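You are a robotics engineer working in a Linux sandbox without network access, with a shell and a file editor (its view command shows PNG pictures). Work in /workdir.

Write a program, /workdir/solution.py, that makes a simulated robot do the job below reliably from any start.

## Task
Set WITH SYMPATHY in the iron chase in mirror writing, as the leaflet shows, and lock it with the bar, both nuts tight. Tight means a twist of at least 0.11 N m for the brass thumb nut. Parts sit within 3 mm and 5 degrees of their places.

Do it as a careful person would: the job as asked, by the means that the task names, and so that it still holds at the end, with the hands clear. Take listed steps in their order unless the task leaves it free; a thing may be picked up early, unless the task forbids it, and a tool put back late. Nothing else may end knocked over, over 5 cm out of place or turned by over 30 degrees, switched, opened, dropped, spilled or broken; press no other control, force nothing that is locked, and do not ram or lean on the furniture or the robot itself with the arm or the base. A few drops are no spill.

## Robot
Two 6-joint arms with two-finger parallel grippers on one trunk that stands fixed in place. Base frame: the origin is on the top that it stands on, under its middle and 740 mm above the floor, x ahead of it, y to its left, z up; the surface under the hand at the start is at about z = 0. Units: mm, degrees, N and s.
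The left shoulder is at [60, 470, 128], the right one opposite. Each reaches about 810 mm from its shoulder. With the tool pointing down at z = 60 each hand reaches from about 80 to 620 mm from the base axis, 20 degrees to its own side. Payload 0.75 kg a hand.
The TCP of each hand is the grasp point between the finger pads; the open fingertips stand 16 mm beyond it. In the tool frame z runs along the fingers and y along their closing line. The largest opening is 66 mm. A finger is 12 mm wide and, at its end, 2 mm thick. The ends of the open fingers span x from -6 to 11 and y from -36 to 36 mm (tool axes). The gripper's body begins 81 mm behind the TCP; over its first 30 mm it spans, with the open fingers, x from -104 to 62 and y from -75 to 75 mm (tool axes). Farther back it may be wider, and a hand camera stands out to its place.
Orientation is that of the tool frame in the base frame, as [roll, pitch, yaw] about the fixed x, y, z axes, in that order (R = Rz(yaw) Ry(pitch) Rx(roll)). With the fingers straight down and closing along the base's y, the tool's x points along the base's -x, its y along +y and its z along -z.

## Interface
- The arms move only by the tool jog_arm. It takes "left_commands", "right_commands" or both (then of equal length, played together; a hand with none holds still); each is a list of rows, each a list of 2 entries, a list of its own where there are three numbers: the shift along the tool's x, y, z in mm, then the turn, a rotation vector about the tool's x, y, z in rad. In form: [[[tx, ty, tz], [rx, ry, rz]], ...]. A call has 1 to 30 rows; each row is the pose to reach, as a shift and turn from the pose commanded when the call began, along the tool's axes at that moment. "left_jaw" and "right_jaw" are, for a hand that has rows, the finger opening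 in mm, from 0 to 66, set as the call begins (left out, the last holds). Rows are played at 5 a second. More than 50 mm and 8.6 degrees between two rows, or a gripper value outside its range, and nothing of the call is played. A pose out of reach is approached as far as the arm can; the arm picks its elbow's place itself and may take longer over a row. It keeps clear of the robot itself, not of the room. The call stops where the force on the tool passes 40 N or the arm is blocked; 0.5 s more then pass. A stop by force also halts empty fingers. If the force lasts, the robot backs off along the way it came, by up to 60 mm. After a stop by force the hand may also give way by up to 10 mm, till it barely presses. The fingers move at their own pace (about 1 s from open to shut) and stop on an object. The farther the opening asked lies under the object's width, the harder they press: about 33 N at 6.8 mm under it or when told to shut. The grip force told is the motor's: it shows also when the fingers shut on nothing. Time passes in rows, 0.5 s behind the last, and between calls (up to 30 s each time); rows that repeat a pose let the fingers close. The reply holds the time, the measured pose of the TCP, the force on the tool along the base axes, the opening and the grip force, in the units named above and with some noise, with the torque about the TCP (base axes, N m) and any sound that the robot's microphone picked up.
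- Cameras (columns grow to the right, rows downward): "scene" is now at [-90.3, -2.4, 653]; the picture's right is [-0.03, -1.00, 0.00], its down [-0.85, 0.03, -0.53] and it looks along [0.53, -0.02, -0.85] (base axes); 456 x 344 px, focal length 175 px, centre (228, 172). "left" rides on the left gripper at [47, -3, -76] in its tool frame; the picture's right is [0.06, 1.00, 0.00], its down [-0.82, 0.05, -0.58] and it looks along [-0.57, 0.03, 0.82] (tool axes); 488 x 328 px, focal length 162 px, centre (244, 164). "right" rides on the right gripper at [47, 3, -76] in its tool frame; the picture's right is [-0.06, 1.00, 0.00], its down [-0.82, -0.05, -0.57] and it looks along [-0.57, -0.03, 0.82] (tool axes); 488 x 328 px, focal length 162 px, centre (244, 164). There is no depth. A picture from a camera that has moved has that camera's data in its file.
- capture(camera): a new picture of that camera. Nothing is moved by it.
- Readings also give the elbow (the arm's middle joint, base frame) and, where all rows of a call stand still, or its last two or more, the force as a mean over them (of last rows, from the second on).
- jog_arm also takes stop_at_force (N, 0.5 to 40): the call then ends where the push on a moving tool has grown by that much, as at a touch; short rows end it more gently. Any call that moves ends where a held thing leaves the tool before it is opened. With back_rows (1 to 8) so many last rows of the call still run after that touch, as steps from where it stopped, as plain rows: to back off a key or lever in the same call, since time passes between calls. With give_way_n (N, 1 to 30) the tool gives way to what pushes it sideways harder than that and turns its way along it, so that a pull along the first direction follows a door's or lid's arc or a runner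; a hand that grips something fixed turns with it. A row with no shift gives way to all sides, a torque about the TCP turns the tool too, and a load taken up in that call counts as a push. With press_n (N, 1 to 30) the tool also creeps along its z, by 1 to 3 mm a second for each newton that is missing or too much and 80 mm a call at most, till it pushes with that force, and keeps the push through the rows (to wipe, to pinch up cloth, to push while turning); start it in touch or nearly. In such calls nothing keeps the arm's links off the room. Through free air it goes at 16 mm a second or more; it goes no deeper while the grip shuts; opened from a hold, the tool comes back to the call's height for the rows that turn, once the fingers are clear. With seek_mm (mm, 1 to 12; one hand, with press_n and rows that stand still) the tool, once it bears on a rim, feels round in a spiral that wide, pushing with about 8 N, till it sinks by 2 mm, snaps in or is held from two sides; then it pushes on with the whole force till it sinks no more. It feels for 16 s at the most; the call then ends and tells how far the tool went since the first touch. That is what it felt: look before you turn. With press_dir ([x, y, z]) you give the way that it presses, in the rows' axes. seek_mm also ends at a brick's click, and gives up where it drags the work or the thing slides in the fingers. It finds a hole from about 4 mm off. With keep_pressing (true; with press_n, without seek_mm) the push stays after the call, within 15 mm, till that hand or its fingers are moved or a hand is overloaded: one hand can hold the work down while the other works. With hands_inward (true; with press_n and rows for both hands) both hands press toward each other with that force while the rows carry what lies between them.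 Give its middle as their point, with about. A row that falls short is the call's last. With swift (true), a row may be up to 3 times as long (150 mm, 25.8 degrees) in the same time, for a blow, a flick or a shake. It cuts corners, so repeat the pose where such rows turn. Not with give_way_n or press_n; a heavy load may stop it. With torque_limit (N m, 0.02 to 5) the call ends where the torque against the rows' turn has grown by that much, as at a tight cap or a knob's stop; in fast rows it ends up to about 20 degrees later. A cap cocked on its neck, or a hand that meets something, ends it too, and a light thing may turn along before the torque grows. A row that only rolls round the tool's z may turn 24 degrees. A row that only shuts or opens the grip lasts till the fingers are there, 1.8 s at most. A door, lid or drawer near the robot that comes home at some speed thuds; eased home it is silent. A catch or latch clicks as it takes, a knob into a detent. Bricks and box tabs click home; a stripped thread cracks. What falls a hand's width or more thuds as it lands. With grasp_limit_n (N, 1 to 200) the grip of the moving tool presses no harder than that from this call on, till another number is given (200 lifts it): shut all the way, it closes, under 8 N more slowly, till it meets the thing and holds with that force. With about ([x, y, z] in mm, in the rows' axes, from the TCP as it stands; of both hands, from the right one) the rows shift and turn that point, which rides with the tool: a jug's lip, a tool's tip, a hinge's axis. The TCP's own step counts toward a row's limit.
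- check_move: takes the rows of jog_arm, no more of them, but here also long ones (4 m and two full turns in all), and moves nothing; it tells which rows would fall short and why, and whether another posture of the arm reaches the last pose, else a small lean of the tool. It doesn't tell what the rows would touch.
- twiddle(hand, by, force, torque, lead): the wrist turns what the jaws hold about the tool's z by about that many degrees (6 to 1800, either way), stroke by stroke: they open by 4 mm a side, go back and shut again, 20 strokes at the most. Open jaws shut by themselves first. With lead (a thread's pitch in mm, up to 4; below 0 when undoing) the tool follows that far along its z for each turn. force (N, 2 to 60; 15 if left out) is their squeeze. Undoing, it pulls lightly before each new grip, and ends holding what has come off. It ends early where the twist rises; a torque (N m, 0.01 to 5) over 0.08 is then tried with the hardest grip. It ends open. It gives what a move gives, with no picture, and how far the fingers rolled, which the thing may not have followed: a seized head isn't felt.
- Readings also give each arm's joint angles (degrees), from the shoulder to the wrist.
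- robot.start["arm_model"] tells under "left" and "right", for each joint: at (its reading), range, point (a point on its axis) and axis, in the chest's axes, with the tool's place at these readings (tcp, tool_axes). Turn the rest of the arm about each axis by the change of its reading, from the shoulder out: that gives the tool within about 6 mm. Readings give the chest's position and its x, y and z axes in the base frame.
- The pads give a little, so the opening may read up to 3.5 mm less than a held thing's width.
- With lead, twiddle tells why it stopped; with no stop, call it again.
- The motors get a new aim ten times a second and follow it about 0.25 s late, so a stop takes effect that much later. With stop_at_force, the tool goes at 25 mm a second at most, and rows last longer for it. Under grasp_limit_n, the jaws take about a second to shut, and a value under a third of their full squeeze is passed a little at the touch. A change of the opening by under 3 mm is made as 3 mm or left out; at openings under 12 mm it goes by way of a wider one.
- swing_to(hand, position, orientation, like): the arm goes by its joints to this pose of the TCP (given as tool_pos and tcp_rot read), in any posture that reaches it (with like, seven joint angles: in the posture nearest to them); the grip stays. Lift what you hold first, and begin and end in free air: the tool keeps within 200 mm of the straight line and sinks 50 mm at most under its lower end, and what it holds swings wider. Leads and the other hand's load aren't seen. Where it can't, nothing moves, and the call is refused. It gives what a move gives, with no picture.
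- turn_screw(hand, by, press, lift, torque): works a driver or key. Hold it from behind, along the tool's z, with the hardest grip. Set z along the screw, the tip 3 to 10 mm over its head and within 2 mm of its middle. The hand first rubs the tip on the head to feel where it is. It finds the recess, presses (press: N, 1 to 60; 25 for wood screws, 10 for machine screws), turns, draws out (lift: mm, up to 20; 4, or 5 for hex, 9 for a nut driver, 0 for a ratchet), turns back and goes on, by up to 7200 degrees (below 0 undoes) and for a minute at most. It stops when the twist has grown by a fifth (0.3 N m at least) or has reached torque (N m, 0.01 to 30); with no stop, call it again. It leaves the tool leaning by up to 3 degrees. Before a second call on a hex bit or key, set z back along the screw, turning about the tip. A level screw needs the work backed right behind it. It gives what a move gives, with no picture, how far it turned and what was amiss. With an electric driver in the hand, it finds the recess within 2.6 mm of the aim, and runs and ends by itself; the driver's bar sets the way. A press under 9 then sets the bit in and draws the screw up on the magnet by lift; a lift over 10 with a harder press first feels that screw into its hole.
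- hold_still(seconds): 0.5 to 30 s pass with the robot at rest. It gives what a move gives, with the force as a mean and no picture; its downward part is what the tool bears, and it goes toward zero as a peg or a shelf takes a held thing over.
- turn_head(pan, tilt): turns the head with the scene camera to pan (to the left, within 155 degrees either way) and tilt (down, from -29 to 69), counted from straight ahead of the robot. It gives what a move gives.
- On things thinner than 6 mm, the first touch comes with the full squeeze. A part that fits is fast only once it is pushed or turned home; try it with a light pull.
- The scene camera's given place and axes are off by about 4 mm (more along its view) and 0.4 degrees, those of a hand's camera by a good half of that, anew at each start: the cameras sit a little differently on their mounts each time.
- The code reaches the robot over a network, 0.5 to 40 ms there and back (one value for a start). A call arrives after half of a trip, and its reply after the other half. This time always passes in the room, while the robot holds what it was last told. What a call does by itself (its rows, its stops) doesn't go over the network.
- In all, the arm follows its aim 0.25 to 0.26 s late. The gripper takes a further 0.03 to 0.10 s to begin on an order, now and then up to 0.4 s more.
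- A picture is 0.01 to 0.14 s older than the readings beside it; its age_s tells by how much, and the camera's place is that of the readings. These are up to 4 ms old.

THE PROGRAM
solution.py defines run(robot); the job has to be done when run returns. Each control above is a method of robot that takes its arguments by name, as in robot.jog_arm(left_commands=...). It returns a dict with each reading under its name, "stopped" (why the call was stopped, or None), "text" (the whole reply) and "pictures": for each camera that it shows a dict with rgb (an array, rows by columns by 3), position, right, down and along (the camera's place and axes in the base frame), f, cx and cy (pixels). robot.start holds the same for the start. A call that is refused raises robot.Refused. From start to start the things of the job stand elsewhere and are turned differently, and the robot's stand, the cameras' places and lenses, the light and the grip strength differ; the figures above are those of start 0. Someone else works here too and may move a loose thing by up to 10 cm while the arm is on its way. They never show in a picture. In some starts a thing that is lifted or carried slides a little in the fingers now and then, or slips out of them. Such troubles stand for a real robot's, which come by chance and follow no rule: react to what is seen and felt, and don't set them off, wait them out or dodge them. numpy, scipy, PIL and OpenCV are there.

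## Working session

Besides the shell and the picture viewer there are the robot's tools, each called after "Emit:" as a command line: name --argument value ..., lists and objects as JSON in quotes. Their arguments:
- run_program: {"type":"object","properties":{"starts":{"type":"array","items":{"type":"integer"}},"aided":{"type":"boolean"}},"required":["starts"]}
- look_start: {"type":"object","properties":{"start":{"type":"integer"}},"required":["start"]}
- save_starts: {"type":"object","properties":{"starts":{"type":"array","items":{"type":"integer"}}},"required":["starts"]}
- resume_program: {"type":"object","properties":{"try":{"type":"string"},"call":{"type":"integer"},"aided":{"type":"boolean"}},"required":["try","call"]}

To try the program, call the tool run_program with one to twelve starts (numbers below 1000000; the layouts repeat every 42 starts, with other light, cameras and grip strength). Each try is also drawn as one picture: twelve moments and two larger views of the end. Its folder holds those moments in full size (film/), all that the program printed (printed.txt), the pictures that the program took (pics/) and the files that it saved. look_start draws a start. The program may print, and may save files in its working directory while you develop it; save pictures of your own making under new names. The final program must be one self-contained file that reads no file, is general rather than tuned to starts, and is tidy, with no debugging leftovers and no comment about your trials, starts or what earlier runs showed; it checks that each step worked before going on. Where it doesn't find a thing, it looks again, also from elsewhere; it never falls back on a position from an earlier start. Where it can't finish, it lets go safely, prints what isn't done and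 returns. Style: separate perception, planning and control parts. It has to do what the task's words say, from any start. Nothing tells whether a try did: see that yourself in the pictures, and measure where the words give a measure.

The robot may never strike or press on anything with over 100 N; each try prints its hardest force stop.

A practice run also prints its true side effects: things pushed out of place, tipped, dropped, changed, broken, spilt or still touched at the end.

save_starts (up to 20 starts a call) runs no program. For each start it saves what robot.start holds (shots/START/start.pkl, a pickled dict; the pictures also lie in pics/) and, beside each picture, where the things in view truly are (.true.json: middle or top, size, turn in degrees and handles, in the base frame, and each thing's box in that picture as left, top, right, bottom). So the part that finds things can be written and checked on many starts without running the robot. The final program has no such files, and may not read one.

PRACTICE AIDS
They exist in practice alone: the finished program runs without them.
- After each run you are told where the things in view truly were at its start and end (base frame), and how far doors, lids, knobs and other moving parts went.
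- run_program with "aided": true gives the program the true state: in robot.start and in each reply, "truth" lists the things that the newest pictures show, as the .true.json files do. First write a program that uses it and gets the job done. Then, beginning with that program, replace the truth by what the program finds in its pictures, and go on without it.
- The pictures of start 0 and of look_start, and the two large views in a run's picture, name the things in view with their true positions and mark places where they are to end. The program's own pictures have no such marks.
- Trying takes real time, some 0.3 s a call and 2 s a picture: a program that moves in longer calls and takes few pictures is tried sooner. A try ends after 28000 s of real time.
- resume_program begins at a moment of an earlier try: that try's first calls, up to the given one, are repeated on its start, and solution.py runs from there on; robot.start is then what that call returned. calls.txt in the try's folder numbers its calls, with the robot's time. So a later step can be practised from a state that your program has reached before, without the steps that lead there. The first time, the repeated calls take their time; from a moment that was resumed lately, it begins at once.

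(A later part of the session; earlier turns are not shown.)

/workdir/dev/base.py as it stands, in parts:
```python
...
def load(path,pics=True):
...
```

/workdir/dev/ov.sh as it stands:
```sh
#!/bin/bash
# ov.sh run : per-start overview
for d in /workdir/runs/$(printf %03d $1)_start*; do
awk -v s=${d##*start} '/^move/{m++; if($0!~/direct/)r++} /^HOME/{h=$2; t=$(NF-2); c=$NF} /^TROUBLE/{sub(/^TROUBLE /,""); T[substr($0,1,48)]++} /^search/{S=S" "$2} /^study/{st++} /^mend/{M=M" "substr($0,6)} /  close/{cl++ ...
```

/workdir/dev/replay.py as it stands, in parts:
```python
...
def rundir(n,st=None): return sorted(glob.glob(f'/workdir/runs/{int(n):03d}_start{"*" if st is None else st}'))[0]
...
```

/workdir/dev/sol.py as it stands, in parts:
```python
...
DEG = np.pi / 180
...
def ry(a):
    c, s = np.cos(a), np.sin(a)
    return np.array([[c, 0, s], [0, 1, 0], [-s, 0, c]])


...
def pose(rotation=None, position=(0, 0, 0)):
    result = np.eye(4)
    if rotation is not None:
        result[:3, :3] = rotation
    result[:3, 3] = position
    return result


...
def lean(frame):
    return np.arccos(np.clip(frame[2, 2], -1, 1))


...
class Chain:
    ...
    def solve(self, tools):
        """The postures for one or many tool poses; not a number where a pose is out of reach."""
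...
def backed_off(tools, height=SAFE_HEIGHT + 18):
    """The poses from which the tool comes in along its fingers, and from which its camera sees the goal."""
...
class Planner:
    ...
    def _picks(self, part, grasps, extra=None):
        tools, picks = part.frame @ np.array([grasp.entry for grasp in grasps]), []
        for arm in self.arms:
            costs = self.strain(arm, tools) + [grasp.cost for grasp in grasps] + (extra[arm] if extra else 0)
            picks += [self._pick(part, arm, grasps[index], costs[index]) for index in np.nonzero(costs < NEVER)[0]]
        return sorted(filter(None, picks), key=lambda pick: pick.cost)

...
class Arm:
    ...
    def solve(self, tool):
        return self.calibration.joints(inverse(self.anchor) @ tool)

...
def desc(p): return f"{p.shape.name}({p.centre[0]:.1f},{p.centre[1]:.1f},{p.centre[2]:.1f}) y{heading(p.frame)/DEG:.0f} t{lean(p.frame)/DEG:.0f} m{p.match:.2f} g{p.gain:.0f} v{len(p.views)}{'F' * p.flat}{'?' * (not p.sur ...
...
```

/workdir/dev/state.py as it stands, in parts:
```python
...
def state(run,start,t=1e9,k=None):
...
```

Emit:
run_program --starts '[143,144,145,146,147,148,149,150,151,152,153,154]' --aided true

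```text
start 143: the program ran to its end; ended at 950 s after 786 calls; force stops 0; side effects: none; picture: runs/035_start143/film.png
truly, at the start (base frame, mm): iron chase middle [297.0, 235.0, 26.0], turned -90.0 degrees; butterfly block middle [165.0, 96.0, 12.0], turned 150.0 degrees; letter w block middle [212.0, 543.0, 23.0], turned 91.0 degrees; letter i block middle [293.0, 81.0, 23.0], turned -68.0 degrees; letter t block middle [352.0, 429.0, 23.0], turned 131.0 degrees; letter h block middle [247.0, 19.0, 23.0], turned -89.0 degrees; butterfly block middle [274.0, 618.0, 23.0], turned 101.0 degrees; letter s block middle [399.0, 377.0, 23.0], turned 174.0 degrees; letter y block middle [341.0, -130.0, 23.0], turned -113.0 degrees; letter m block middle [301.0, 489.0, 23.0], turned 144.0 degrees; letter p block middle [279.0, -108.0, 23.0], turned 25.0 degrees; letter a block middle [172.0, 626.0, 12.0], turned -147.0 degrees; letter t block middle [319.0, -23.0, 23.0], turned -61.0 degrees; letter h block middle [330.0, 373.0, 23.0], turned -96.0 degrees; letter y block middle [165.0, -71.0, 12.0], turned 161.0 degrees; spacing strip middle [400.0, 590.0, 18.0], turned 61.0 degrees
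truly, at the end (base frame, mm): iron chase middle [297.0, 235.0, 26.0], turned -90.0 degrees; butterfly block middle [335.0, 298.0, 29.0], turned -90.0 degrees; letter w block middle [335.0, 208.0, 29.0], turned -90.0 degrees; letter i block middle [335.0, 229.0, 29.0], turned 90.0 degrees; letter t block middle [335.0, 244.0, 29.0], turned -90.0 degrees; letter h block middle [291.0, 288.0, 29.0], turned -90.0 degrees; butterfly block middle [335.0, 171.0, 29.0], turned -90.0 degrees; letter s block middle [290.0, 158.0, 29.0], turned -90.0 degrees; letter y block middle [290.0, 178.0, 29.0], turned -90.0 degrees; letter m block middle [290.0, 202.0, 29.0], turned -90.0 degrees; letter p block middle [291.0, 225.0, 29.0], turned -90.0 degrees; letter a block middle [291.0, 247.0, 29.0], turned -90.0 degrees; letter t block middle [291.0, 268.0, 29.0], turned -90.0 degrees; letter h block middle [335.0, 265.0, 29.0], turned -90.0 degrees; letter y block middle [291.0, 310.0, 29.0], turned -90.0 degrees; spacing strip middle [313.0, 235.0, 24.0], turned 90.0 degrees
Set and locked.

start 144: the program ran to its end; ended at 1014 s after 842 calls; force stops 0; side effects: none; picture: runs/035_start144/film.png
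truly, at the start (base frame, mm): iron chase middle [297.0, 235.0, 26.0], turned -90.0 degrees; butterfly block middle [177.0, -15.0, 12.0], turned 101.0 degrees; letter w block middle [202.0, 536.0, 23.0], turned 121.0 degrees; letter i block middle [468.0, 34.0, 23.0], turned -61.0 degrees; letter t block middle [423.0, 374.0, 23.0], turned 131.0 degrees; letter h block middle [162.0, 79.0, 12.0], turned -82.0 degrees; butterfly block middle [254.0, 596.0, 23.0], turned 128.0 degrees; letter s block middle [426.0, 494.0, 23.0], turned 81.0 degrees; letter y block middle [382.0, -157.0, 23.0], turned 91.0 degrees; letter m block middle [360.0, 473.0, 23.0], turned -40.0 degrees; letter p block middle [171.0, 151.0, 12.0], turned -30.0 degrees; letter a block middle [187.0, 592.0, 18.0], turned 124.0 degrees; letter t block middle [389.0, -27.0, 23.0], turned 116.0 degrees; letter h block middle [348.0, 379.0, 23.0], turned -155.0 degrees; letter y block middle [203.0, -157.0, 23.0], turned 82.0 degrees; spacing strip middle [438.0, 593.0, 18.0], turned -148.0 degrees
truly, at the end (base frame, mm): iron chase middle [297.0, 235.0, 26.0], turned -90.0 degrees; butterfly block middle [335.0, 297.0, 29.0], turned -90.0 degrees; letter w block middle [335.0, 207.0, 29.0], turned -90.0 degrees; letter i block middle [335.0, 228.0, 29.0], turned -90.0 degrees; letter t block middle [335.0, 243.0, 29.0], turned -90.0 degrees; letter h block middle [291.0, 287.0, 29.0], turned -90.0 degrees; butterfly block middle [335.0, 171.0, 29.0], turned -90.0 degrees; letter s block middle [290.0, 157.0, 29.0], turned -90.0 degrees; letter y block middle [291.0, 309.0, 29.0], turned -90.0 degrees; letter m block middle [291.0, 201.0, 29.0], turned -90.0 degrees; letter p block middle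 [291.0, 224.0, 29.0], turned -90.0 degrees; letter a block middle [291.0, 246.0, 29.0], turned -90.0 degrees; letter t block middle [291.0, 267.0, 29.0], turned -90.0 degrees; letter h block middle [335.0, 264.0, 29.0], turned -90.0 degrees; letter y block middle [290.0, 177.0, 29.0], turned -90.0 degrees; spacing strip middle [313.0, 234.0, 24.0], turned -90.0 degrees
Set and locked.

start 145: the program ran to its end; ended at 510 s after 8398 calls; force stops 0; side effects: none; picture: runs/035_start145/film.png
truly, at the start (base frame, mm): iron chase middle [298.0, 235.0, 26.0], turned -90.0 degrees; butterfly block middle [254.0, -64.0, 23.0], turned 103.0 degrees; letter w block middle [189.0, 498.0, 19.0], turned -48.0 degrees; letter i block middle [441.0, 193.0, 23.0], turned -96.0 degrees; letter t block middle [429.0, 501.0, 23.0], turned 140.0 degrees; letter h block middle [170.0, -133.0, 12.0], turned 150.0 degrees; butterfly block middle [148.0, 610.0, 12.0], turned 54.0 degrees; letter s block middle [180.0, 290.0, 9.0], turned 177.0 degrees; letter y block middle [429.0, -114.0, 23.0], turned -49.0 degrees; letter m block middle [398.0, 352.0, 23.0], turned -2.0 degrees; letter p block middle [164.0, 103.0, 12.0], turned -108.0 degrees; letter a block middle [283.0, 605.0, 23.0], turned 71.0 degrees; letter t block middle [320.0, -3.0, 23.0], turned -126.0 degrees; letter h block middle [269.0, 434.0, 23.0], turned -176.0 degrees; letter y block middle [230.0, -178.0, 18.0], turned 139.0 degrees; spacing strip middle [433.0, 600.0, 18.0], turned 11.0 degrees
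truly, at the end (base frame, mm): iron chase middle [298.0, 235.0, 26.0], turned -90.0 degrees; butterfly block middle [335.0, 171.0, 29.0], turned -90.0 degrees; letter w block middle [189.0, 498.0, 19.0], turned -48.0 degrees; letter i block middle [441.0, 193.0, 23.0], turned -96.0 degrees; letter h block middle [170.0, -133.0, 12.0], turned 150.0 degrees; butterfly block middle [148.0, 610.0, 12.0], turned 54.0 degrees; letter s block middle [180.0, 290.0, 9.0], turned 177.0 degrees; letter y block middle [429.0, -114.0, 23.0], turned -49.0 degrees; letter m block middle [398.0, 352.0, 23.0], turned -1.0 degrees; letter p block middle [164.0, 103.0, 12.0], turned -108.0 degrees; letter a block middle [283.0, 605.0, 23.0], turned 71.0 degrees; letter t block middle [320.0, -3.0, 23.0], turned -126.0 degrees; letter h block middle [269.0, 434.0, 23.0], turned -176.0 degrees; letter y block middle [230.0, -178.0, 18.0], turned 139.0 degrees; spacing strip middle [433.0, 600.0, 18.0], turned 11.0 degrees; spacing strip middle [385.0, -55.0, 18.0], turned -90.0 degrees
Stopped: the W could not be set
Not in place: W, I, T, H, butterfly, strip, S, Y, M, P, A, T, H, Y, strip, bar, nut, nut

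start 146: the program ran to its end; ended at 1088 s after 980 calls; force stops 0; side effects: none; picture: runs/035_start146/film.png
truly, at the start (base frame, mm): iron chase middle [298.0, 35.0, 26.0], turned -90.0 degrees; butterfly block middle [178.0, -113.0, 17.0], turned -45.0 degrees; letter w block middle [166.0, 325.0, 15.0], turned -18.0 degrees; letter i block middle [448.0, -99.0, 23.0], turned -37.0 degrees; letter t block middle [321.0, 178.0, 23.0], turned 4.0 degrees; letter h block middle [165.0, -208.0, 12.0], turned 61.0 degrees; butterfly block middle [278.0, 386.0, 23.0], turned -171.0 degrees; letter s block middle [317.0, 306.0, 23.0], turned 43.0 degrees; letter y block middle [319.0, -347.0, 23.0], turned -81.0 degrees; letter m block middle [370.0, 237.0, 23.0], turned 16.0 degrees; letter p block middle [161.0, 26.0, 12.0], turned 154.0 degrees; letter a block middle [183.0, 455.0, 12.0], turned 8.0 degrees; letter t block middle [416.0, -235.0, 23.0], turned -123.0 degrees; letter h block middle [215.0, 193.0, 23.0], turned -54.0 degrees; letter y block middle [226.0, -341.0, 23.0], turned -153.0 degrees; spacing strip middle [473.0, 296.0, 18.0], turned 8.0 degrees
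truly, at the end (base frame, mm): iron chase middle [298.0, 34.0, 26.0], turned -90.0 degrees; butterfly block middle [335.0, 98.0, 29.0], turned -90.0 degrees; letter w block middle [335.0, 7.0, 29.0], turned -90.0 degrees; letter i block middle [335.0, 27.0, 29.0], turned 90.0 degrees; letter t block middle [335.0, 43.0, 29.0], turned -90.0 degrees; letter h block middle [291.0, 87.0, 29.0], turned -90.0 degrees; butterfly block middle [335.0, -30.0, 29.0], turned -90.0 degrees; letter s block middle [291.0, -44.0, 29.0], turned -90.0 degrees; letter y block middle [291.0, -24.0, 29.0], turned -90.0 degrees; letter m block middle [291.0, 0.0, 29.0], turned -90.0 degrees; letter p block middle [291.0, 23.0, 29.0], turned -90.0 degrees; letter a block middle [291.0, 45.0, 29.0], turned -90.0 degrees; letter t block middle [291.0, 66.0, 29.0], turned -90.0 degrees; letter h block middle [335.0, 63.0, 29.0], turned -90.0 degrees; letter y block middle [291.0, 109.0, 29.0], turned -90.0 degrees; spacing strip middle [313.0, 33.0, 24.0], turned 90.0 degrees
Set and locked.

start 147: the program ran to its end; ended at 1123 s after 1206 calls; force stops 0; side effects: none; picture: runs/035_start147/film.png
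truly, at the start (base frame, mm): iron chase middle [297.0, 135.0, 26.0], turned -90.0 degrees; butterfly block middle [173.0, 140.0, 12.0], turned -92.0 degrees; letter w block middle [202.0, 425.0, 23.0], turned -108.0 degrees; letter i block middle [464.0, 199.0, 23.0], turned -51.0 degrees; letter t block middle [171.0, 248.0, 15.0], turned 89.0 degrees; letter h block middle [156.0, -254.0, 12.0], turned 69.0 degrees; butterfly block middle [242.0, 501.0, 23.0], turned -122.0 degrees; letter s block middle [289.0, 305.0, 23.0], turned 3.0 degrees; letter y block middle [463.0, -95.0, 23.0], turned 16.0 degrees; letter m block middle [290.0, 404.0, 23.0], turned 6.0 degrees; letter p block middle [224.0, -251.0, 23.0], turned 86.0 degrees; letter a block middle [181.0, 521.0, 16.0], turned 78.0 degrees; letter t block middle [438.0, -163.0, 23.0], turned -65.0 degrees; letter h block middle [245.0, 357.0, 23.0], turned -82.0 degrees; letter y block middle [182.0, -155.0, 12.0], turned -27.0 degrees; spacing strip middle [452.0, 476.0, 18.0], turned 165.0 degrees
truly, at the end (base frame, mm): iron chase middle [297.0, 136.0, 26.0], turned -90.0 degrees; butterfly block middle [335.0, 198.0, 29.0], turned -90.0 degrees; letter w block middle [334.0, 108.0, 29.0], turned -90.0 degrees; letter i block middle [335.0, 129.0, 29.0], turned -90.0 degrees; letter t block middle [291.0, 168.0, 29.0], turned -90.0 degrees; letter h block middle [291.0, 188.0, 29.0], turned -90.0 degrees; butterfly block middle [334.0, 71.0, 29.0], turned -90.0 degrees; letter s block middle [290.0, 58.0, 29.0], turned -90.0 degrees; letter y block middle [291.0, 211.0, 29.0], turned -90.0 degrees; letter m block middle [290.0, 102.0, 29.0], turned -90.0 degrees; letter p block middle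 [291.0, 125.0, 29.0], turned -90.0 degrees; letter a block middle [291.0, 147.0, 29.0], turned -90.0 degrees; letter t block middle [335.0, 144.0, 29.0], turned -90.0 degrees; letter h block middle [335.0, 165.0, 29.0], turned -90.0 degrees; letter y block middle [290.0, 78.0, 29.0], turned -90.0 degrees; spacing strip middle [313.0, 135.0, 24.0], turned -90.0 degrees
Set and locked.

start 148: the program ran to its end; ended at 918 s after 741 calls; force stops 0; side effects: none; picture: runs/035_start148/film.png
truly, at the start (base frame, mm): iron chase middle [298.0, 235.0, 26.0], turned -90.0 degrees; butterfly block middle [206.0, -29.0, 23.0], turned 137.0 degrees; letter w block middle [318.0, 651.0, 17.0], turned 0.0 degrees; letter i block middle [285.0, 76.0, 23.0], turned 15.0 degrees; letter t block middle [337.0, 430.0, 23.0], turned 169.0 degrees; letter h block middle [176.0, 169.0, 12.0], turned 168.0 degrees; butterfly block middle [184.0, 659.0, 12.0], turned -116.0 degrees; letter s block middle [380.0, 438.0, 23.0], turned 168.0 degrees; letter y block middle [427.0, -9.0, 23.0], turned -51.0 degrees; letter m block middle [313.0, 504.0, 23.0], turned -109.0 degrees; letter p block middle [218.0, 69.0, 23.0], turned 37.0 degrees; letter a block middle [228.0, 604.0, 23.0], turned -1.0 degrees; letter t block middle [436.0, -75.0, 23.0], turned -147.0 degrees; letter h block middle [214.0, 430.0, 23.0], turned -43.0 degrees; letter y block middle [156.0, 43.0, 12.0], turned -82.0 degrees; spacing strip middle [432.0, 517.0, 18.0], turned -25.0 degrees
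truly, at the end (base frame, mm): iron chase middle [298.0, 234.0, 26.0], turned -90.0 degrees; butterfly block middle [335.0, 298.0, 29.0], turned -90.0 degrees; letter w block middle [335.0, 207.0, 29.0], turned -90.0 degrees; letter i block middle [335.0, 227.0, 29.0], turned 90.0 degrees; letter t block middle [335.0, 243.0, 29.0], turned -90.0 degrees; letter h block middle [291.0, 287.0, 29.0], turned -90.0 degrees; butterfly block middle [335.0, 170.0, 29.0], turned -90.0 degrees; letter s block middle [291.0, 157.0, 29.0], turned -90.0 degrees; letter y block middle [291.0, 176.0, 29.0], turned -90.0 degrees; letter m block middle [291.0, 200.0, 29.0], turned -90.0 degrees; letter p block middle [291.0, 224.0, 29.0], turned -90.0 degrees; letter a block middle [291.0, 245.0, 29.0], turned -90.0 degrees; letter t block middle [291.0, 266.0, 29.0], turned -90.0 degrees; letter h block middle [335.0, 264.0, 29.0], turned -90.0 degrees; letter y block middle [291.0, 309.0, 29.0], turned -90.0 degrees; spacing strip middle [313.0, 233.0, 24.0], turned 90.0 degrees
Set and locked.

start 149: the program ran to its end; ended at 1030 s after 838 calls; force stops 0; side effects: none; picture: runs/035_start149/film.png
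truly, at the start (base frame, mm): iron chase middle [298.0, 35.0, 26.0], turned -90.0 degrees; butterfly block middle [214.0, -201.0, 23.0], turned -86.0 degrees; letter w block middle [344.0, 456.0, 16.0], turned -110.0 degrees; letter i block middle [450.0, 43.0, 23.0], turned 3.0 degrees; letter t block middle [271.0, 185.0, 23.0], turned 177.0 degrees; letter h block middle [170.0, -150.0, 11.0], turned -77.0 degrees; butterfly block middle [307.0, 366.0, 23.0], turned -138.0 degrees; letter s block middle [220.0, 286.0, 23.0], turned -4.0 degrees; letter y block middle [332.0, -332.0, 23.0], turned 104.0 degrees; letter m block middle [351.0, 233.0, 23.0], turned 4.0 degrees; letter p block middle [145.0, -298.0, 12.0], turned 52.0 degrees; letter a block middle [147.0, 356.0, 12.0], turned 162.0 degrees; letter t block middle [466.0, -208.0, 23.0], turned -34.0 degrees; letter h block middle [372.0, 167.0, 23.0], turned 86.0 degrees; letter y block middle [201.0, -347.0, 23.0], turned 149.0 degrees; spacing strip middle [440.0, 400.0, 18.0], turned -128.0 degrees
truly, at the end (base frame, mm): iron chase middle [297.0, 35.0, 26.0], turned -90.0 degrees; butterfly block middle [334.0, -29.0, 29.0], turned -90.0 degrees; letter w block middle [334.0, 8.0, 29.0], turned -90.0 degrees; letter i block middle [335.0, 28.0, 29.0], turned -90.0 degrees; letter t block middle [335.0, 44.0, 29.0], turned -90.0 degrees; letter h block middle [291.0, 89.0, 29.0], turned -90.0 degrees; butterfly block middle [335.0, 97.0, 29.0], turned -90.0 degrees; letter s block middle [290.0, -42.0, 29.0], turned -90.0 degrees; letter y block middle [290.0, -23.0, 29.0], turned -90.0 degrees; letter m block middle [290.0, 1.0, 29.0], turned -90.0 degrees; letter p block middle [291.0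, 25.0, 29.0], turned -90.0 degrees; letter a block middle [291.0, 47.0, 29.0], turned -90.0 degrees; letter t block middle [291.0, 68.0, 29.0], turned -90.0 degrees; letter h block middle [335.0, 64.0, 29.0], turned -90.0 degrees; letter y block middle [291.0, 110.0, 29.0], turned -90.0 degrees; spacing strip middle [313.0, 34.0, 24.0], turned -90.0 degrees
Set and locked.

start 150: the program ran to its end; ended at 1055 s after 1054 calls; force stops 0; side effects: none; picture: runs/035_start150/film.png
truly, at the start (base frame, mm): iron chase middle [298.0, 135.0, 26.0], turned -90.0 degrees; butterfly block middle [168.0, 80.0, 12.0], turned 107.0 degrees; letter w block middle [319.0, 463.0, 23.0], turned 160.0 degrees; letter i block middle [388.0, -4.0, 23.0], turned 123.0 degrees; letter t block middle [320.0, 365.0, 23.0], turned 25.0 degrees; letter h block middle [277.0, -251.0, 23.0], turned -90.0 degrees; butterfly block middle [204.0, 562.0, 12.0], turned 109.0 degrees; letter s block middle [213.0, 286.0, 23.0], turned -44.0 degrees; letter y block middle [365.0, -282.0, 17.0], turned 164.0 degrees; letter m block middle [226.0, 339.0, 23.0], turned -177.0 degrees; letter p block middle [172.0, -39.0, 12.0], turned 62.0 degrees; letter a block middle [261.0, 519.0, 23.0], turned -66.0 degrees; letter t block middle [349.0, -196.0, 23.0], turned -101.0 degrees; letter h block middle [436.0, 313.0, 23.0], turned 96.0 degrees; letter y block middle [179.0, -217.0, 12.0], turned 53.0 degrees; spacing strip middle [423.0, 444.0, 18.0], turned -137.0 degrees
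truly, at the end (base frame, mm): iron chase middle [297.0, 135.0, 26.0], turned -91.0 degrees; butterfly block middle [334.0, 71.0, 29.0], turned -91.0 degrees; letter w block middle [334.0, 107.0, 29.0], turned -91.0 degrees; letter i block middle [334.0, 128.0, 29.0], turned 89.0 degrees; letter t block middle [335.0, 143.0, 29.0], turned -91.0 degrees; letter h block middle [291.0, 188.0, 29.0], turned -91.0 degrees; butterfly block middle [335.0, 197.0, 29.0], turned -91.0 degrees; letter s block middle [289.0, 58.0, 29.0], turned -91.0 degrees; letter y block middle [291.0, 210.0, 29.0], turned -91.0 degrees; letter m block middle [290.0, 101.0, 29.0], turned -91.0 degrees; letter p block middle [290.0, 125.0, 29.0], turned -91.0 degrees; letter a block middle [291.0, 147.0, 29.0], turned -91.0 degrees; letter t block middle [291.0, 168.0, 29.0], turned -91.0 degrees; letter h block middle [335.0, 164.0, 29.0], turned -91.0 degrees; letter y block middle [290.0, 77.0, 29.0], turned -91.0 degrees; spacing strip middle [312.0, 134.0, 24.0], turned -91.0 degrees
Set and locked.

start 151: the program ran to its end; ended at 925 s after 725 calls; force stops 0; side effects: none; picture: runs/035_start151/film.png
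truly, at the start (base frame, mm): iron chase middle [288.0, 34.0, 26.0], turned 90.0 degrees; butterfly block middle [178.0, -181.0, 12.0], turned 84.0 degrees; letter w block middle [146.0, 333.0, 12.0], turned 123.0 degrees; letter i block middle [416.0, -162.0, 23.0], turned 176.0 degrees; letter t block middle [426.0, 234.0, 23.0], turned 14.0 degrees; letter h block middle [232.0, -354.0, 23.0], turned 57.0 degrees; butterfly block middle [302.0, 353.0, 23.0], turned -2.0 degrees; letter s block middle [249.0, 173.0, 23.0], turned 104.0 degrees; letter y block middle [454.0, -212.0, 23.0], turned -12.0 degrees; letter m block middle [246.0, 290.0, 23.0], turned 7.0 degrees; letter p block middle [162.0, -36.0, 12.0], turned 150.0 degrees; letter a block middle [242.0, 425.0, 23.0], turned -103.0 degrees; letter t block middle [346.0, -250.0, 23.0], turned 85.0 degrees; letter h block middle [205.0, 231.0, 23.0], turned -51.0 degrees; letter y block middle [172.0, -254.0, 12.0], turned 6.0 degrees; spacing strip middle [397.0, 375.0, 18.0], turned -88.0 degrees
truly, at the end (base frame, mm): iron chase middle [288.0, 34.0, 26.0], turned 90.0 degrees; butterfly block middle [250.0, -30.0, 29.0], turned 90.0 degrees; letter w block middle [250.0, 61.0, 29.0], turned 90.0 degrees; letter i block middle [250.0, 41.0, 29.0], turned -90.0 degrees; letter t block middle [250.0, 25.0, 29.0], turned 90.0 degrees; letter h block middle [294.0, -19.0, 29.0], turned 90.0 degrees; butterfly block middle [250.0, 98.0, 29.0], turned 90.0 degrees; letter s block middle [294.0, 111.0, 29.0], turned 90.0 degrees; letter y block middle [294.0, 92.0, 29.0], turned 90.0 degrees; letter m block middle [294.0, 68.0, 29.0], turned 90.0 degrees; letter p block middle [294.0, 44.0, 29.0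], turned 90.0 degrees; letter a block middle [294.0, 23.0, 29.0], turned 90.0 degrees; letter t block middle [294.0, 2.0, 29.0], turned 90.0 degrees; letter h block middle [250.0, 5.0, 29.0], turned 90.0 degrees; letter y block middle [294.0, -41.0, 29.0], turned 90.0 degrees; spacing strip middle [272.0, 34.0, 24.0], turned 90.0 degrees
Set and locked.

start 152: the program ran to its end; ended at 1102 s after 932 calls; force stops 0; side effects: none; picture: runs/035_start152/film.png
truly, at the start (base frame, mm): iron chase middle [298.0, 235.0, 26.0], turned -90.0 degrees; butterfly block middle [186.0, 137.0, 19.0], turned -124.0 degrees; letter w block middle [271.0, 521.0, 23.0], turned 139.0 degrees; letter i block middle [431.0, 37.0, 23.0], turned 124.0 degrees; letter t block middle [314.0, 468.0, 23.0], turned 159.0 degrees; letter h block middle [151.0, -32.0, 12.0], turned 28.0 degrees; butterfly block middle [286.0, 662.0, 12.0], turned 76.0 degrees; letter s block middle [377.0, 408.0, 23.0], turned 61.0 degrees; letter y block middle [406.0, -153.0, 23.0], turned 137.0 degrees; letter m block middle [213.0, 491.0, 23.0], turned -109.0 degrees; letter p block middle [164.0, -119.0, 12.0], turned -29.0 degrees; letter a block middle [178.0, 591.0, 12.0], turned 139.0 degrees; letter t block middle [301.0, -38.0, 23.0], turned 25.0 degrees; letter h block middle [434.0, 427.0, 23.0], turned -53.0 degrees; letter y block middle [279.0, -134.0, 23.0], turned 63.0 degrees; spacing strip middle [421.0, 605.0, 18.0], turned -40.0 degrees
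truly, at the end (base frame, mm): iron chase middle [298.0, 235.0, 26.0], turned -90.0 degrees; butterfly block middle [336.0, 298.0, 29.0], turned -90.0 degrees; letter w block middle [335.0, 207.0, 29.0], turned -90.0 degrees; letter i block middle [335.0, 228.0, 29.0], turned 90.0 degrees; letter t block middle [335.0, 243.0, 29.0], turned -90.0 degrees; letter h block middle [292.0, 288.0, 29.0], turned -90.0 degrees; butterfly block middle [335.0, 171.0, 29.0], turned -90.0 degrees; letter s block middle [291.0, 157.0, 29.0], turned -90.0 degrees; letter y block middle [292.0, 309.0, 29.0], turned -90.0 degrees; letter m block middle [291.0, 201.0, 29.0], turned -90.0 degrees; letter p block middle [291.0, 224.0, 29.0], turned -90.0 degrees; letter a block middle [291.0, 246.0, 29.0], turned -90.0 degrees; letter t block middle [291.0, 267.0, 29.0], turned -90.0 degrees; letter h block middle [335.0, 264.0, 29.0], turned -90.0 degrees; letter y block middle [291.0, 177.0, 29.0], turned -90.0 degrees; spacing strip middle [313.0, 234.0, 24.0], turned 90.0 degrees
Set and locked.

start 153: the program ran to its end; ended at 1163 s after 1063 calls; force stops 0; side effects: none; picture: runs/035_start153/film.png
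truly, at the start (base frame, mm): iron chase middle [298.0, 35.0, 26.0], turned -90.0 degrees; butterfly block middle [182.0, -129.0, 18.0], turned -170.0 degrees; letter w block middle [283.0, 324.0, 23.0], turned 111.0 degrees; letter i block middle [459.0, -86.0, 23.0], turned -147.0 degrees; letter t block middle [438.0, 306.0, 23.0], turned -123.0 degrees; letter h block middle [149.0, -324.0, 12.0], turned 177.0 degrees; butterfly block middle [169.0, 378.0, 12.0], turned -87.0 degrees; letter s block middle [375.0, 175.0, 23.0], turned -102.0 degrees; letter y block middle [299.0, -317.0, 23.0], turned -51.0 degrees; letter m block middle [295.0, 245.0, 23.0], turned -105.0 degrees; letter p block middle [188.0, -393.0, 10.0], turned 121.0 degrees; letter a block middle [268.0, 448.0, 18.0], turned 50.0 degrees; letter t block middle [458.0, -218.0, 23.0], turned 5.0 degrees; letter h block middle [216.0, 274.0, 23.0], turned 1.0 degrees; letter y block middle [148.0, -199.0, 12.0], turned 104.0 degrees; spacing strip middle [385.0, 325.0, 18.0], turned -90.0 degrees
truly, at the end (base frame, mm): iron chase middle [298.0, 34.0, 26.0], turned -90.0 degrees; butterfly block middle [335.0, -30.0, 29.0], turned -90.0 degrees; letter w block middle [335.0, 7.0, 29.0], turned -90.0 degrees; letter i block middle [335.0, 27.0, 29.0], turned -90.0 degrees; letter t block middle [335.0, 43.0, 29.0], turned -90.0 degrees; letter h block middle [291.0, 87.0, 29.0], turned -90.0 degrees; butterfly block middle [335.0, 97.0, 29.0], turned -90.0 degrees; letter s block middle [291.0, -43.0, 29.0], turned -90.0 degrees; letter y block middle [291.0, -24.0, 29.0], turned -90.0 degrees; letter m block middle [291.0, 0.0, 29.0], turned -90.0 degrees; letter p block middle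 [291.0, 24.0, 29.0], turned -90.0 degrees; letter a block middle [291.0, 45.0, 29.0], turned -90.0 degrees; letter t block middle [291.0, 67.0, 29.0], turned -90.0 degrees; letter h block middle [335.0, 63.0, 29.0], turned -90.0 degrees; letter y block middle [291.0, 109.0, 29.0], turned -90.0 degrees; spacing strip middle [313.0, 34.0, 24.0], turned 90.0 degrees
Set and locked.

start 154: the program ran to its end; ended at 966 s after 1092 calls; force stops 0; side effects: none; picture: runs/035_start154/film.png
truly, at the start (base frame, mm): iron chase middle [297.0, 135.0, 26.0], turned -90.0 degrees; butterfly block middle [215.0, -226.0, 23.0], turned 1.0 degrees; letter w block middle [245.0, 424.0, 23.0], turned -91.0 degrees; letter i block middle [292.0, -46.0, 23.0], turned 72.0 degrees; letter t block middle [355.0, 365.0, 23.0], turned -167.0 degrees; letter h block middle [230.0, -91.0, 23.0], turned -89.0 degrees; butterfly block middle [265.0, 550.0, 17.0], turned -177.0 degrees; letter s block middle [263.0, 317.0, 23.0], turned 110.0 degrees; letter y block middle [434.0, -182.0, 23.0], turned 124.0 degrees; letter m block middle [433.0, 295.0, 23.0], turned -161.0 degrees; letter p block middle [154.0, 101.0, 12.0], turned 113.0 degrees; letter a block middle [197.0, 546.0, 12.0], turned 107.0 degrees; letter t block middle [315.0, -87.0, 23.0], turned -89.0 degrees; letter h block middle [255.0, 379.0, 23.0], turned 6.0 degrees; letter y block middle [147.0, 41.0, 12.0], turned -144.0 degrees; spacing strip middle [392.0, 459.0, 18.0], turned -163.0 degrees
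truly, at the end (base frame, mm): iron chase middle [298.0, 134.0, 26.0], turned -90.0 degrees; butterfly block middle [335.0, 197.0, 29.0], turned -90.0 degrees; letter w block middle [336.0, 107.0, 29.0], turned -90.0 degrees; letter i block middle [336.0, 127.0, 29.0], turned 90.0 degrees; letter t block middle [336.0, 143.0, 29.0], turned -90.0 degrees; letter h block middle [292.0, 187.0, 29.0], turned -90.0 degrees; butterfly block middle [336.0, 70.0, 29.0], turned -90.0 degrees; letter s block middle [292.0, 57.0, 29.0], turned -90.0 degrees; letter y block middle [292.0, 76.0, 29.0], turned -90.0 degrees; letter m block middle [292.0, 100.0, 29.0], turned -90.0 degrees; letter p block middle [292.0, 124.0, 29.0], turned -90.0 degrees; letter a block middle [292.0, 146.0, 29.0], turned -90.0 degrees; letter t block middle [292.0, 167.0, 29.0], turned -90.0 degrees; letter h block middle [336.0, 163.0, 29.0], turned -90.0 degrees; letter y block middle [291.0, 209.0, 29.0], turned -90.0 degrees; spacing strip middle [314.0, 133.0, 24.0], turned -90.0 degrees
Set and locked.
```

```bash
cd /workdir; dev/ov.sh 35
```

```text
143 L17 home=18 t=940 cpu=36 moves=23 relays=4 studies=2 close=0 pecks=4 mend [] search[] | 1x the left arm was stopped: stopped in row 7 (left | 1x the strip does not lie flat in the chase
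144 L18 home=18 t=1005 cpu=35 moves=25 relays=6 studies=0 close=0 pecks=3 mend [] search[]
145 L19 home=0 t=113 cpu=18 moves=1 relays=0 studies=22 close=0 pecks=0 mend [] [] [] search[] | 21x no way was found to grip a part
146 L20 home=18 t=1077 cpu=40 moves=25 relays=6 studies=3 close=0 pecks=6 mend [] search[ W] | 1x the W was not where it had been seen
147 L21 home=18 t=1112 cpu=52 moves=26 relays=7 studies=5 close=0 pecks=3 mend [] search[]
148 L22 home=18 t=909 cpu=32 moves=22 relays=3 studies=0 close=0 pecks=3 mend [] search[]
149 L23 home=18 t=1020 cpu=40 moves=25 relays=5 studies=1 close=0 pecks=3 mend [] [] search[]
150 L24 home=18 t=1045 cpu=40 moves=26 relays=4 studies=1 close=0 pecks=3 mend [] [] [] search[ M nut] | 1x the left arm was stopped: stopped in row 4 (left | 1x the M was not where it had been seen | 1x the P met something on its way
151 L25 home=18 t=912 cpu=34 moves=21 relays=2 studies=0 close=0 pecks=3 mend [] search[ nut] | 1x the right arm was stopped: stopped in row 4 (rig
152 L26 home=18 t=1092 cpu=43 moves=25 relays=3 studies=2 close=0 pecks=4 mend [] [] [] [] search[ strip] | 3x the left arm was stopped: stopped in row 4 (left
153 L27 home=18 t=1146 cpu=47 moves=29 relays=9 studies=5 close=0 pecks=4 mend [] [] search[ T] | 1x the T was not where it had been seen
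154 L28 home=18 t=956 cpu=45 moves=25 relays=3 studies=3 close=0 pecks=4 mend [] search[ W strip] | 1x the grip on the W failed | 1x the strip was not where it had been seen | 1x the W was not where it had been seen
```

```bash
cd /workdir; grep -m3 -A3 "study W" runs/035_start145/dev.txt | cut -c1-160 | head -8; cat > tmp/e5.py <<'EOF'
import sys,time,collections; sys.path.insert(0,'/workdir/dev')
from state import *
L=load(rundir(35,145),False)
C=[(k,r) for n,k,r in L if n.endswith('check_move')]
print(len(C), collections.Counter([(r['text'] if isinstance(r,dict) else str(r))[:400].translate({ord(c):None for c in '0123456789'}) for k,r in C]).most_common(4))
sc,st=state(35,145,k=2); P=sc.planner
W=[p for p in sc.bench.parts if p.shape.name=='W'][0]; print(sol.desc(W))
print([sol.desc(p) for p in sc.bench.parts if np.linalg.norm(p.centre-W.centre)<120])
print('shoulder',sc.arms[0].calibration.shoulder[:3,3])
for gs in (sol.setting_grasps,sol.carrying_grasps,sol.awkward_grasps):
    picks=P._picks(W,gs(W.shape)); print(gs.__name__,len(picks))
    for p in picks[:8]:
        t=W.frame@p.grasp.entry; j=p.arm.solve(t)/DEG; j2=p.arm.solve(sol.backed_off(t))/DEG
        print('  ',p.arm.name,round(p.cost,1),'tilt',round(sol.lean(t@pose(ry(np.pi)))/DEG),j.round(0),round(j[2]+.35*j[4]),j2.round(0),round(j2[2]+.35*j2[4]))
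EOF
python3 tmp/e5.py
```

```text
study W(-151.2,263.1,18.8) y-47 t23 m0.78 g253 v7
   -> W(-151.3,263.2,18.7) y-47 t23 m0.74 g291 v8 W(-151.3,263.2,18.7) y-47 t24 m0.74 g293 v8
TROUBLE no way was found to grip a part
  view left [-129.36  135.59   79.86] True 25 [ 0.28  0.13 -0.32  0.01  0.06  0.05]
--
study W(-151.3,263.2,18.7) y-47 t24 m0.74 g293 v8
   -> W(-151.3,263.2,18.8) y-47 t24 m0.77 g367 v8 W(-151.3,263.2,18.8) y-47 t24 m0.77 g370 v8
TROUBLE no way was found to grip a part
8170 [("left hand would fall short: row  (row : the arm would meet the robot's body; short by . mm and . degrees; no clear posture reaches the last pose from here; it does with the tool turned by [-., ., -.] degrees about the base axes)", 3648), ("left hand would fall short: row ,  (row : the arm would meet the robot's body; short by . mm and . degrees; no clear posture reaches the last pose from here)", 2220), ("left hand would fall short: row  (row : the arm would meet the robot's body; short by . mm and . degrees; no clear posture reaches the last pose from here; it does with the tool turned by [-., ., .] degrees about the base axes)", 857), ("left hand would fall short: row  (row : the arm would meet the robot's body; short by . mm and . degrees; no clear posture reaches the last pose from here)", 268)]
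W(-151.2,263.1,18.8) y-47 t23 m0.78 g0 v0
['H(-71.0,199.2,22.5) y-176 t0 m0.82 g0 v0F', 'W(-151.2,263.1,18.8) y-47 t23 m0.78 g0 v0', 'butterfly(-191.9,375.3,11.5) y53 t0 m0.83 g0 v0F']
shoulder [-278.95  233.75  128.24]
setting_grasps 0
carrying_grasps 7
   left 1.6 tilt 28 [ 40.   1. 138. -19.  64.  12.] 161 [ 44.  -6. 129. -16.  80.  10.] 157
   left 1.9 tilt 36 [ 39.  10. 133. -18.  70.  12.] 158 [ 42.   4. 124. -16.  86.  10.] 154
   left 2.1 tilt 21 [ 41.  -9. 144. -21.  59.  12.] 164 [ 45. -17. 135. -17.  76.  10.] 162
   left 2.2 tilt 36 [-25.   5. 139.  23.  67.  -4.] 162 [-30.  -2. 130.  19.  83.  -0.] 159
   left 2.2 tilt 28 [-24.  -5. 144.  23.  61.  -0.] 165 [-29. -13. 135.  19.  78.   2.] 162
   left 3.3 tilt 36 [  40.    8.  134.  -18.   71. -168.] 159 [  43.    3.  124.  -15.   87. -170.] 155
   left 4.0 tilt 45 [  39.   17.  129.  -17.   77. -168.] 156 [  41.   12.  119.  -15.   92. -170.] 151
awkward_grasps 119
   left 1.6 tilt 28 [ 40.   1. 138. -19.  64.  12.] 161 [ 44.  -6. 129. -16.  80.  10.] 157
   left 1.9 tilt 36 [ 39.  10. 133. -18.  70.  12.] 158 [ 42.   4. 124. -16.  86.  10.] 154
   left 2.1 tilt 21 [ 41.  -9. 144. -21.  59.  12.] 164 [ 45. -17. 135. -17.  76.  10.] 162
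   left 2.2 tilt 36 [-25.   5. 139.  23.  67.  -4.] 162 [-30.  -2. 130.  19.  83.  -0.] 159
   left 2.2 tilt 28 [-24.  -5. 144.  23.  61.  -0.] 165 [-29. -13. 135.  19.  78.   2.] 162
   left 2.3 tilt 28 [ 40.   2. 138. -19.  64.  12.] 160 [ 44.  -5. 129. -16.  80.  10.] 157
   left 2.5 tilt 28 [ 40.   0. 139. -19.  65.  12.] 162 [ 44.  -6. 130. -16.  80.  10.] 158
   left 2.6 tilt 21 [ 41.  -8. 143. -21.  58.  12.] 164 [ 45. -16. 134. -17.  75.  10.] 161
```

```bash
cd /workdir; ls; wc -l src/*
```

```text
dev
pics
runs
shots
solution.py
src
start0
tmp
    96 src/10_geometry.py
   265 src/20_shapes.py
   323 src/30_camera.py
   471 src/40_parts.py
    57 src/50_chain.py
   326 src/60_plan.py
   199 src/70_arm.py
   713 src/80_job.py
  2450 total
```

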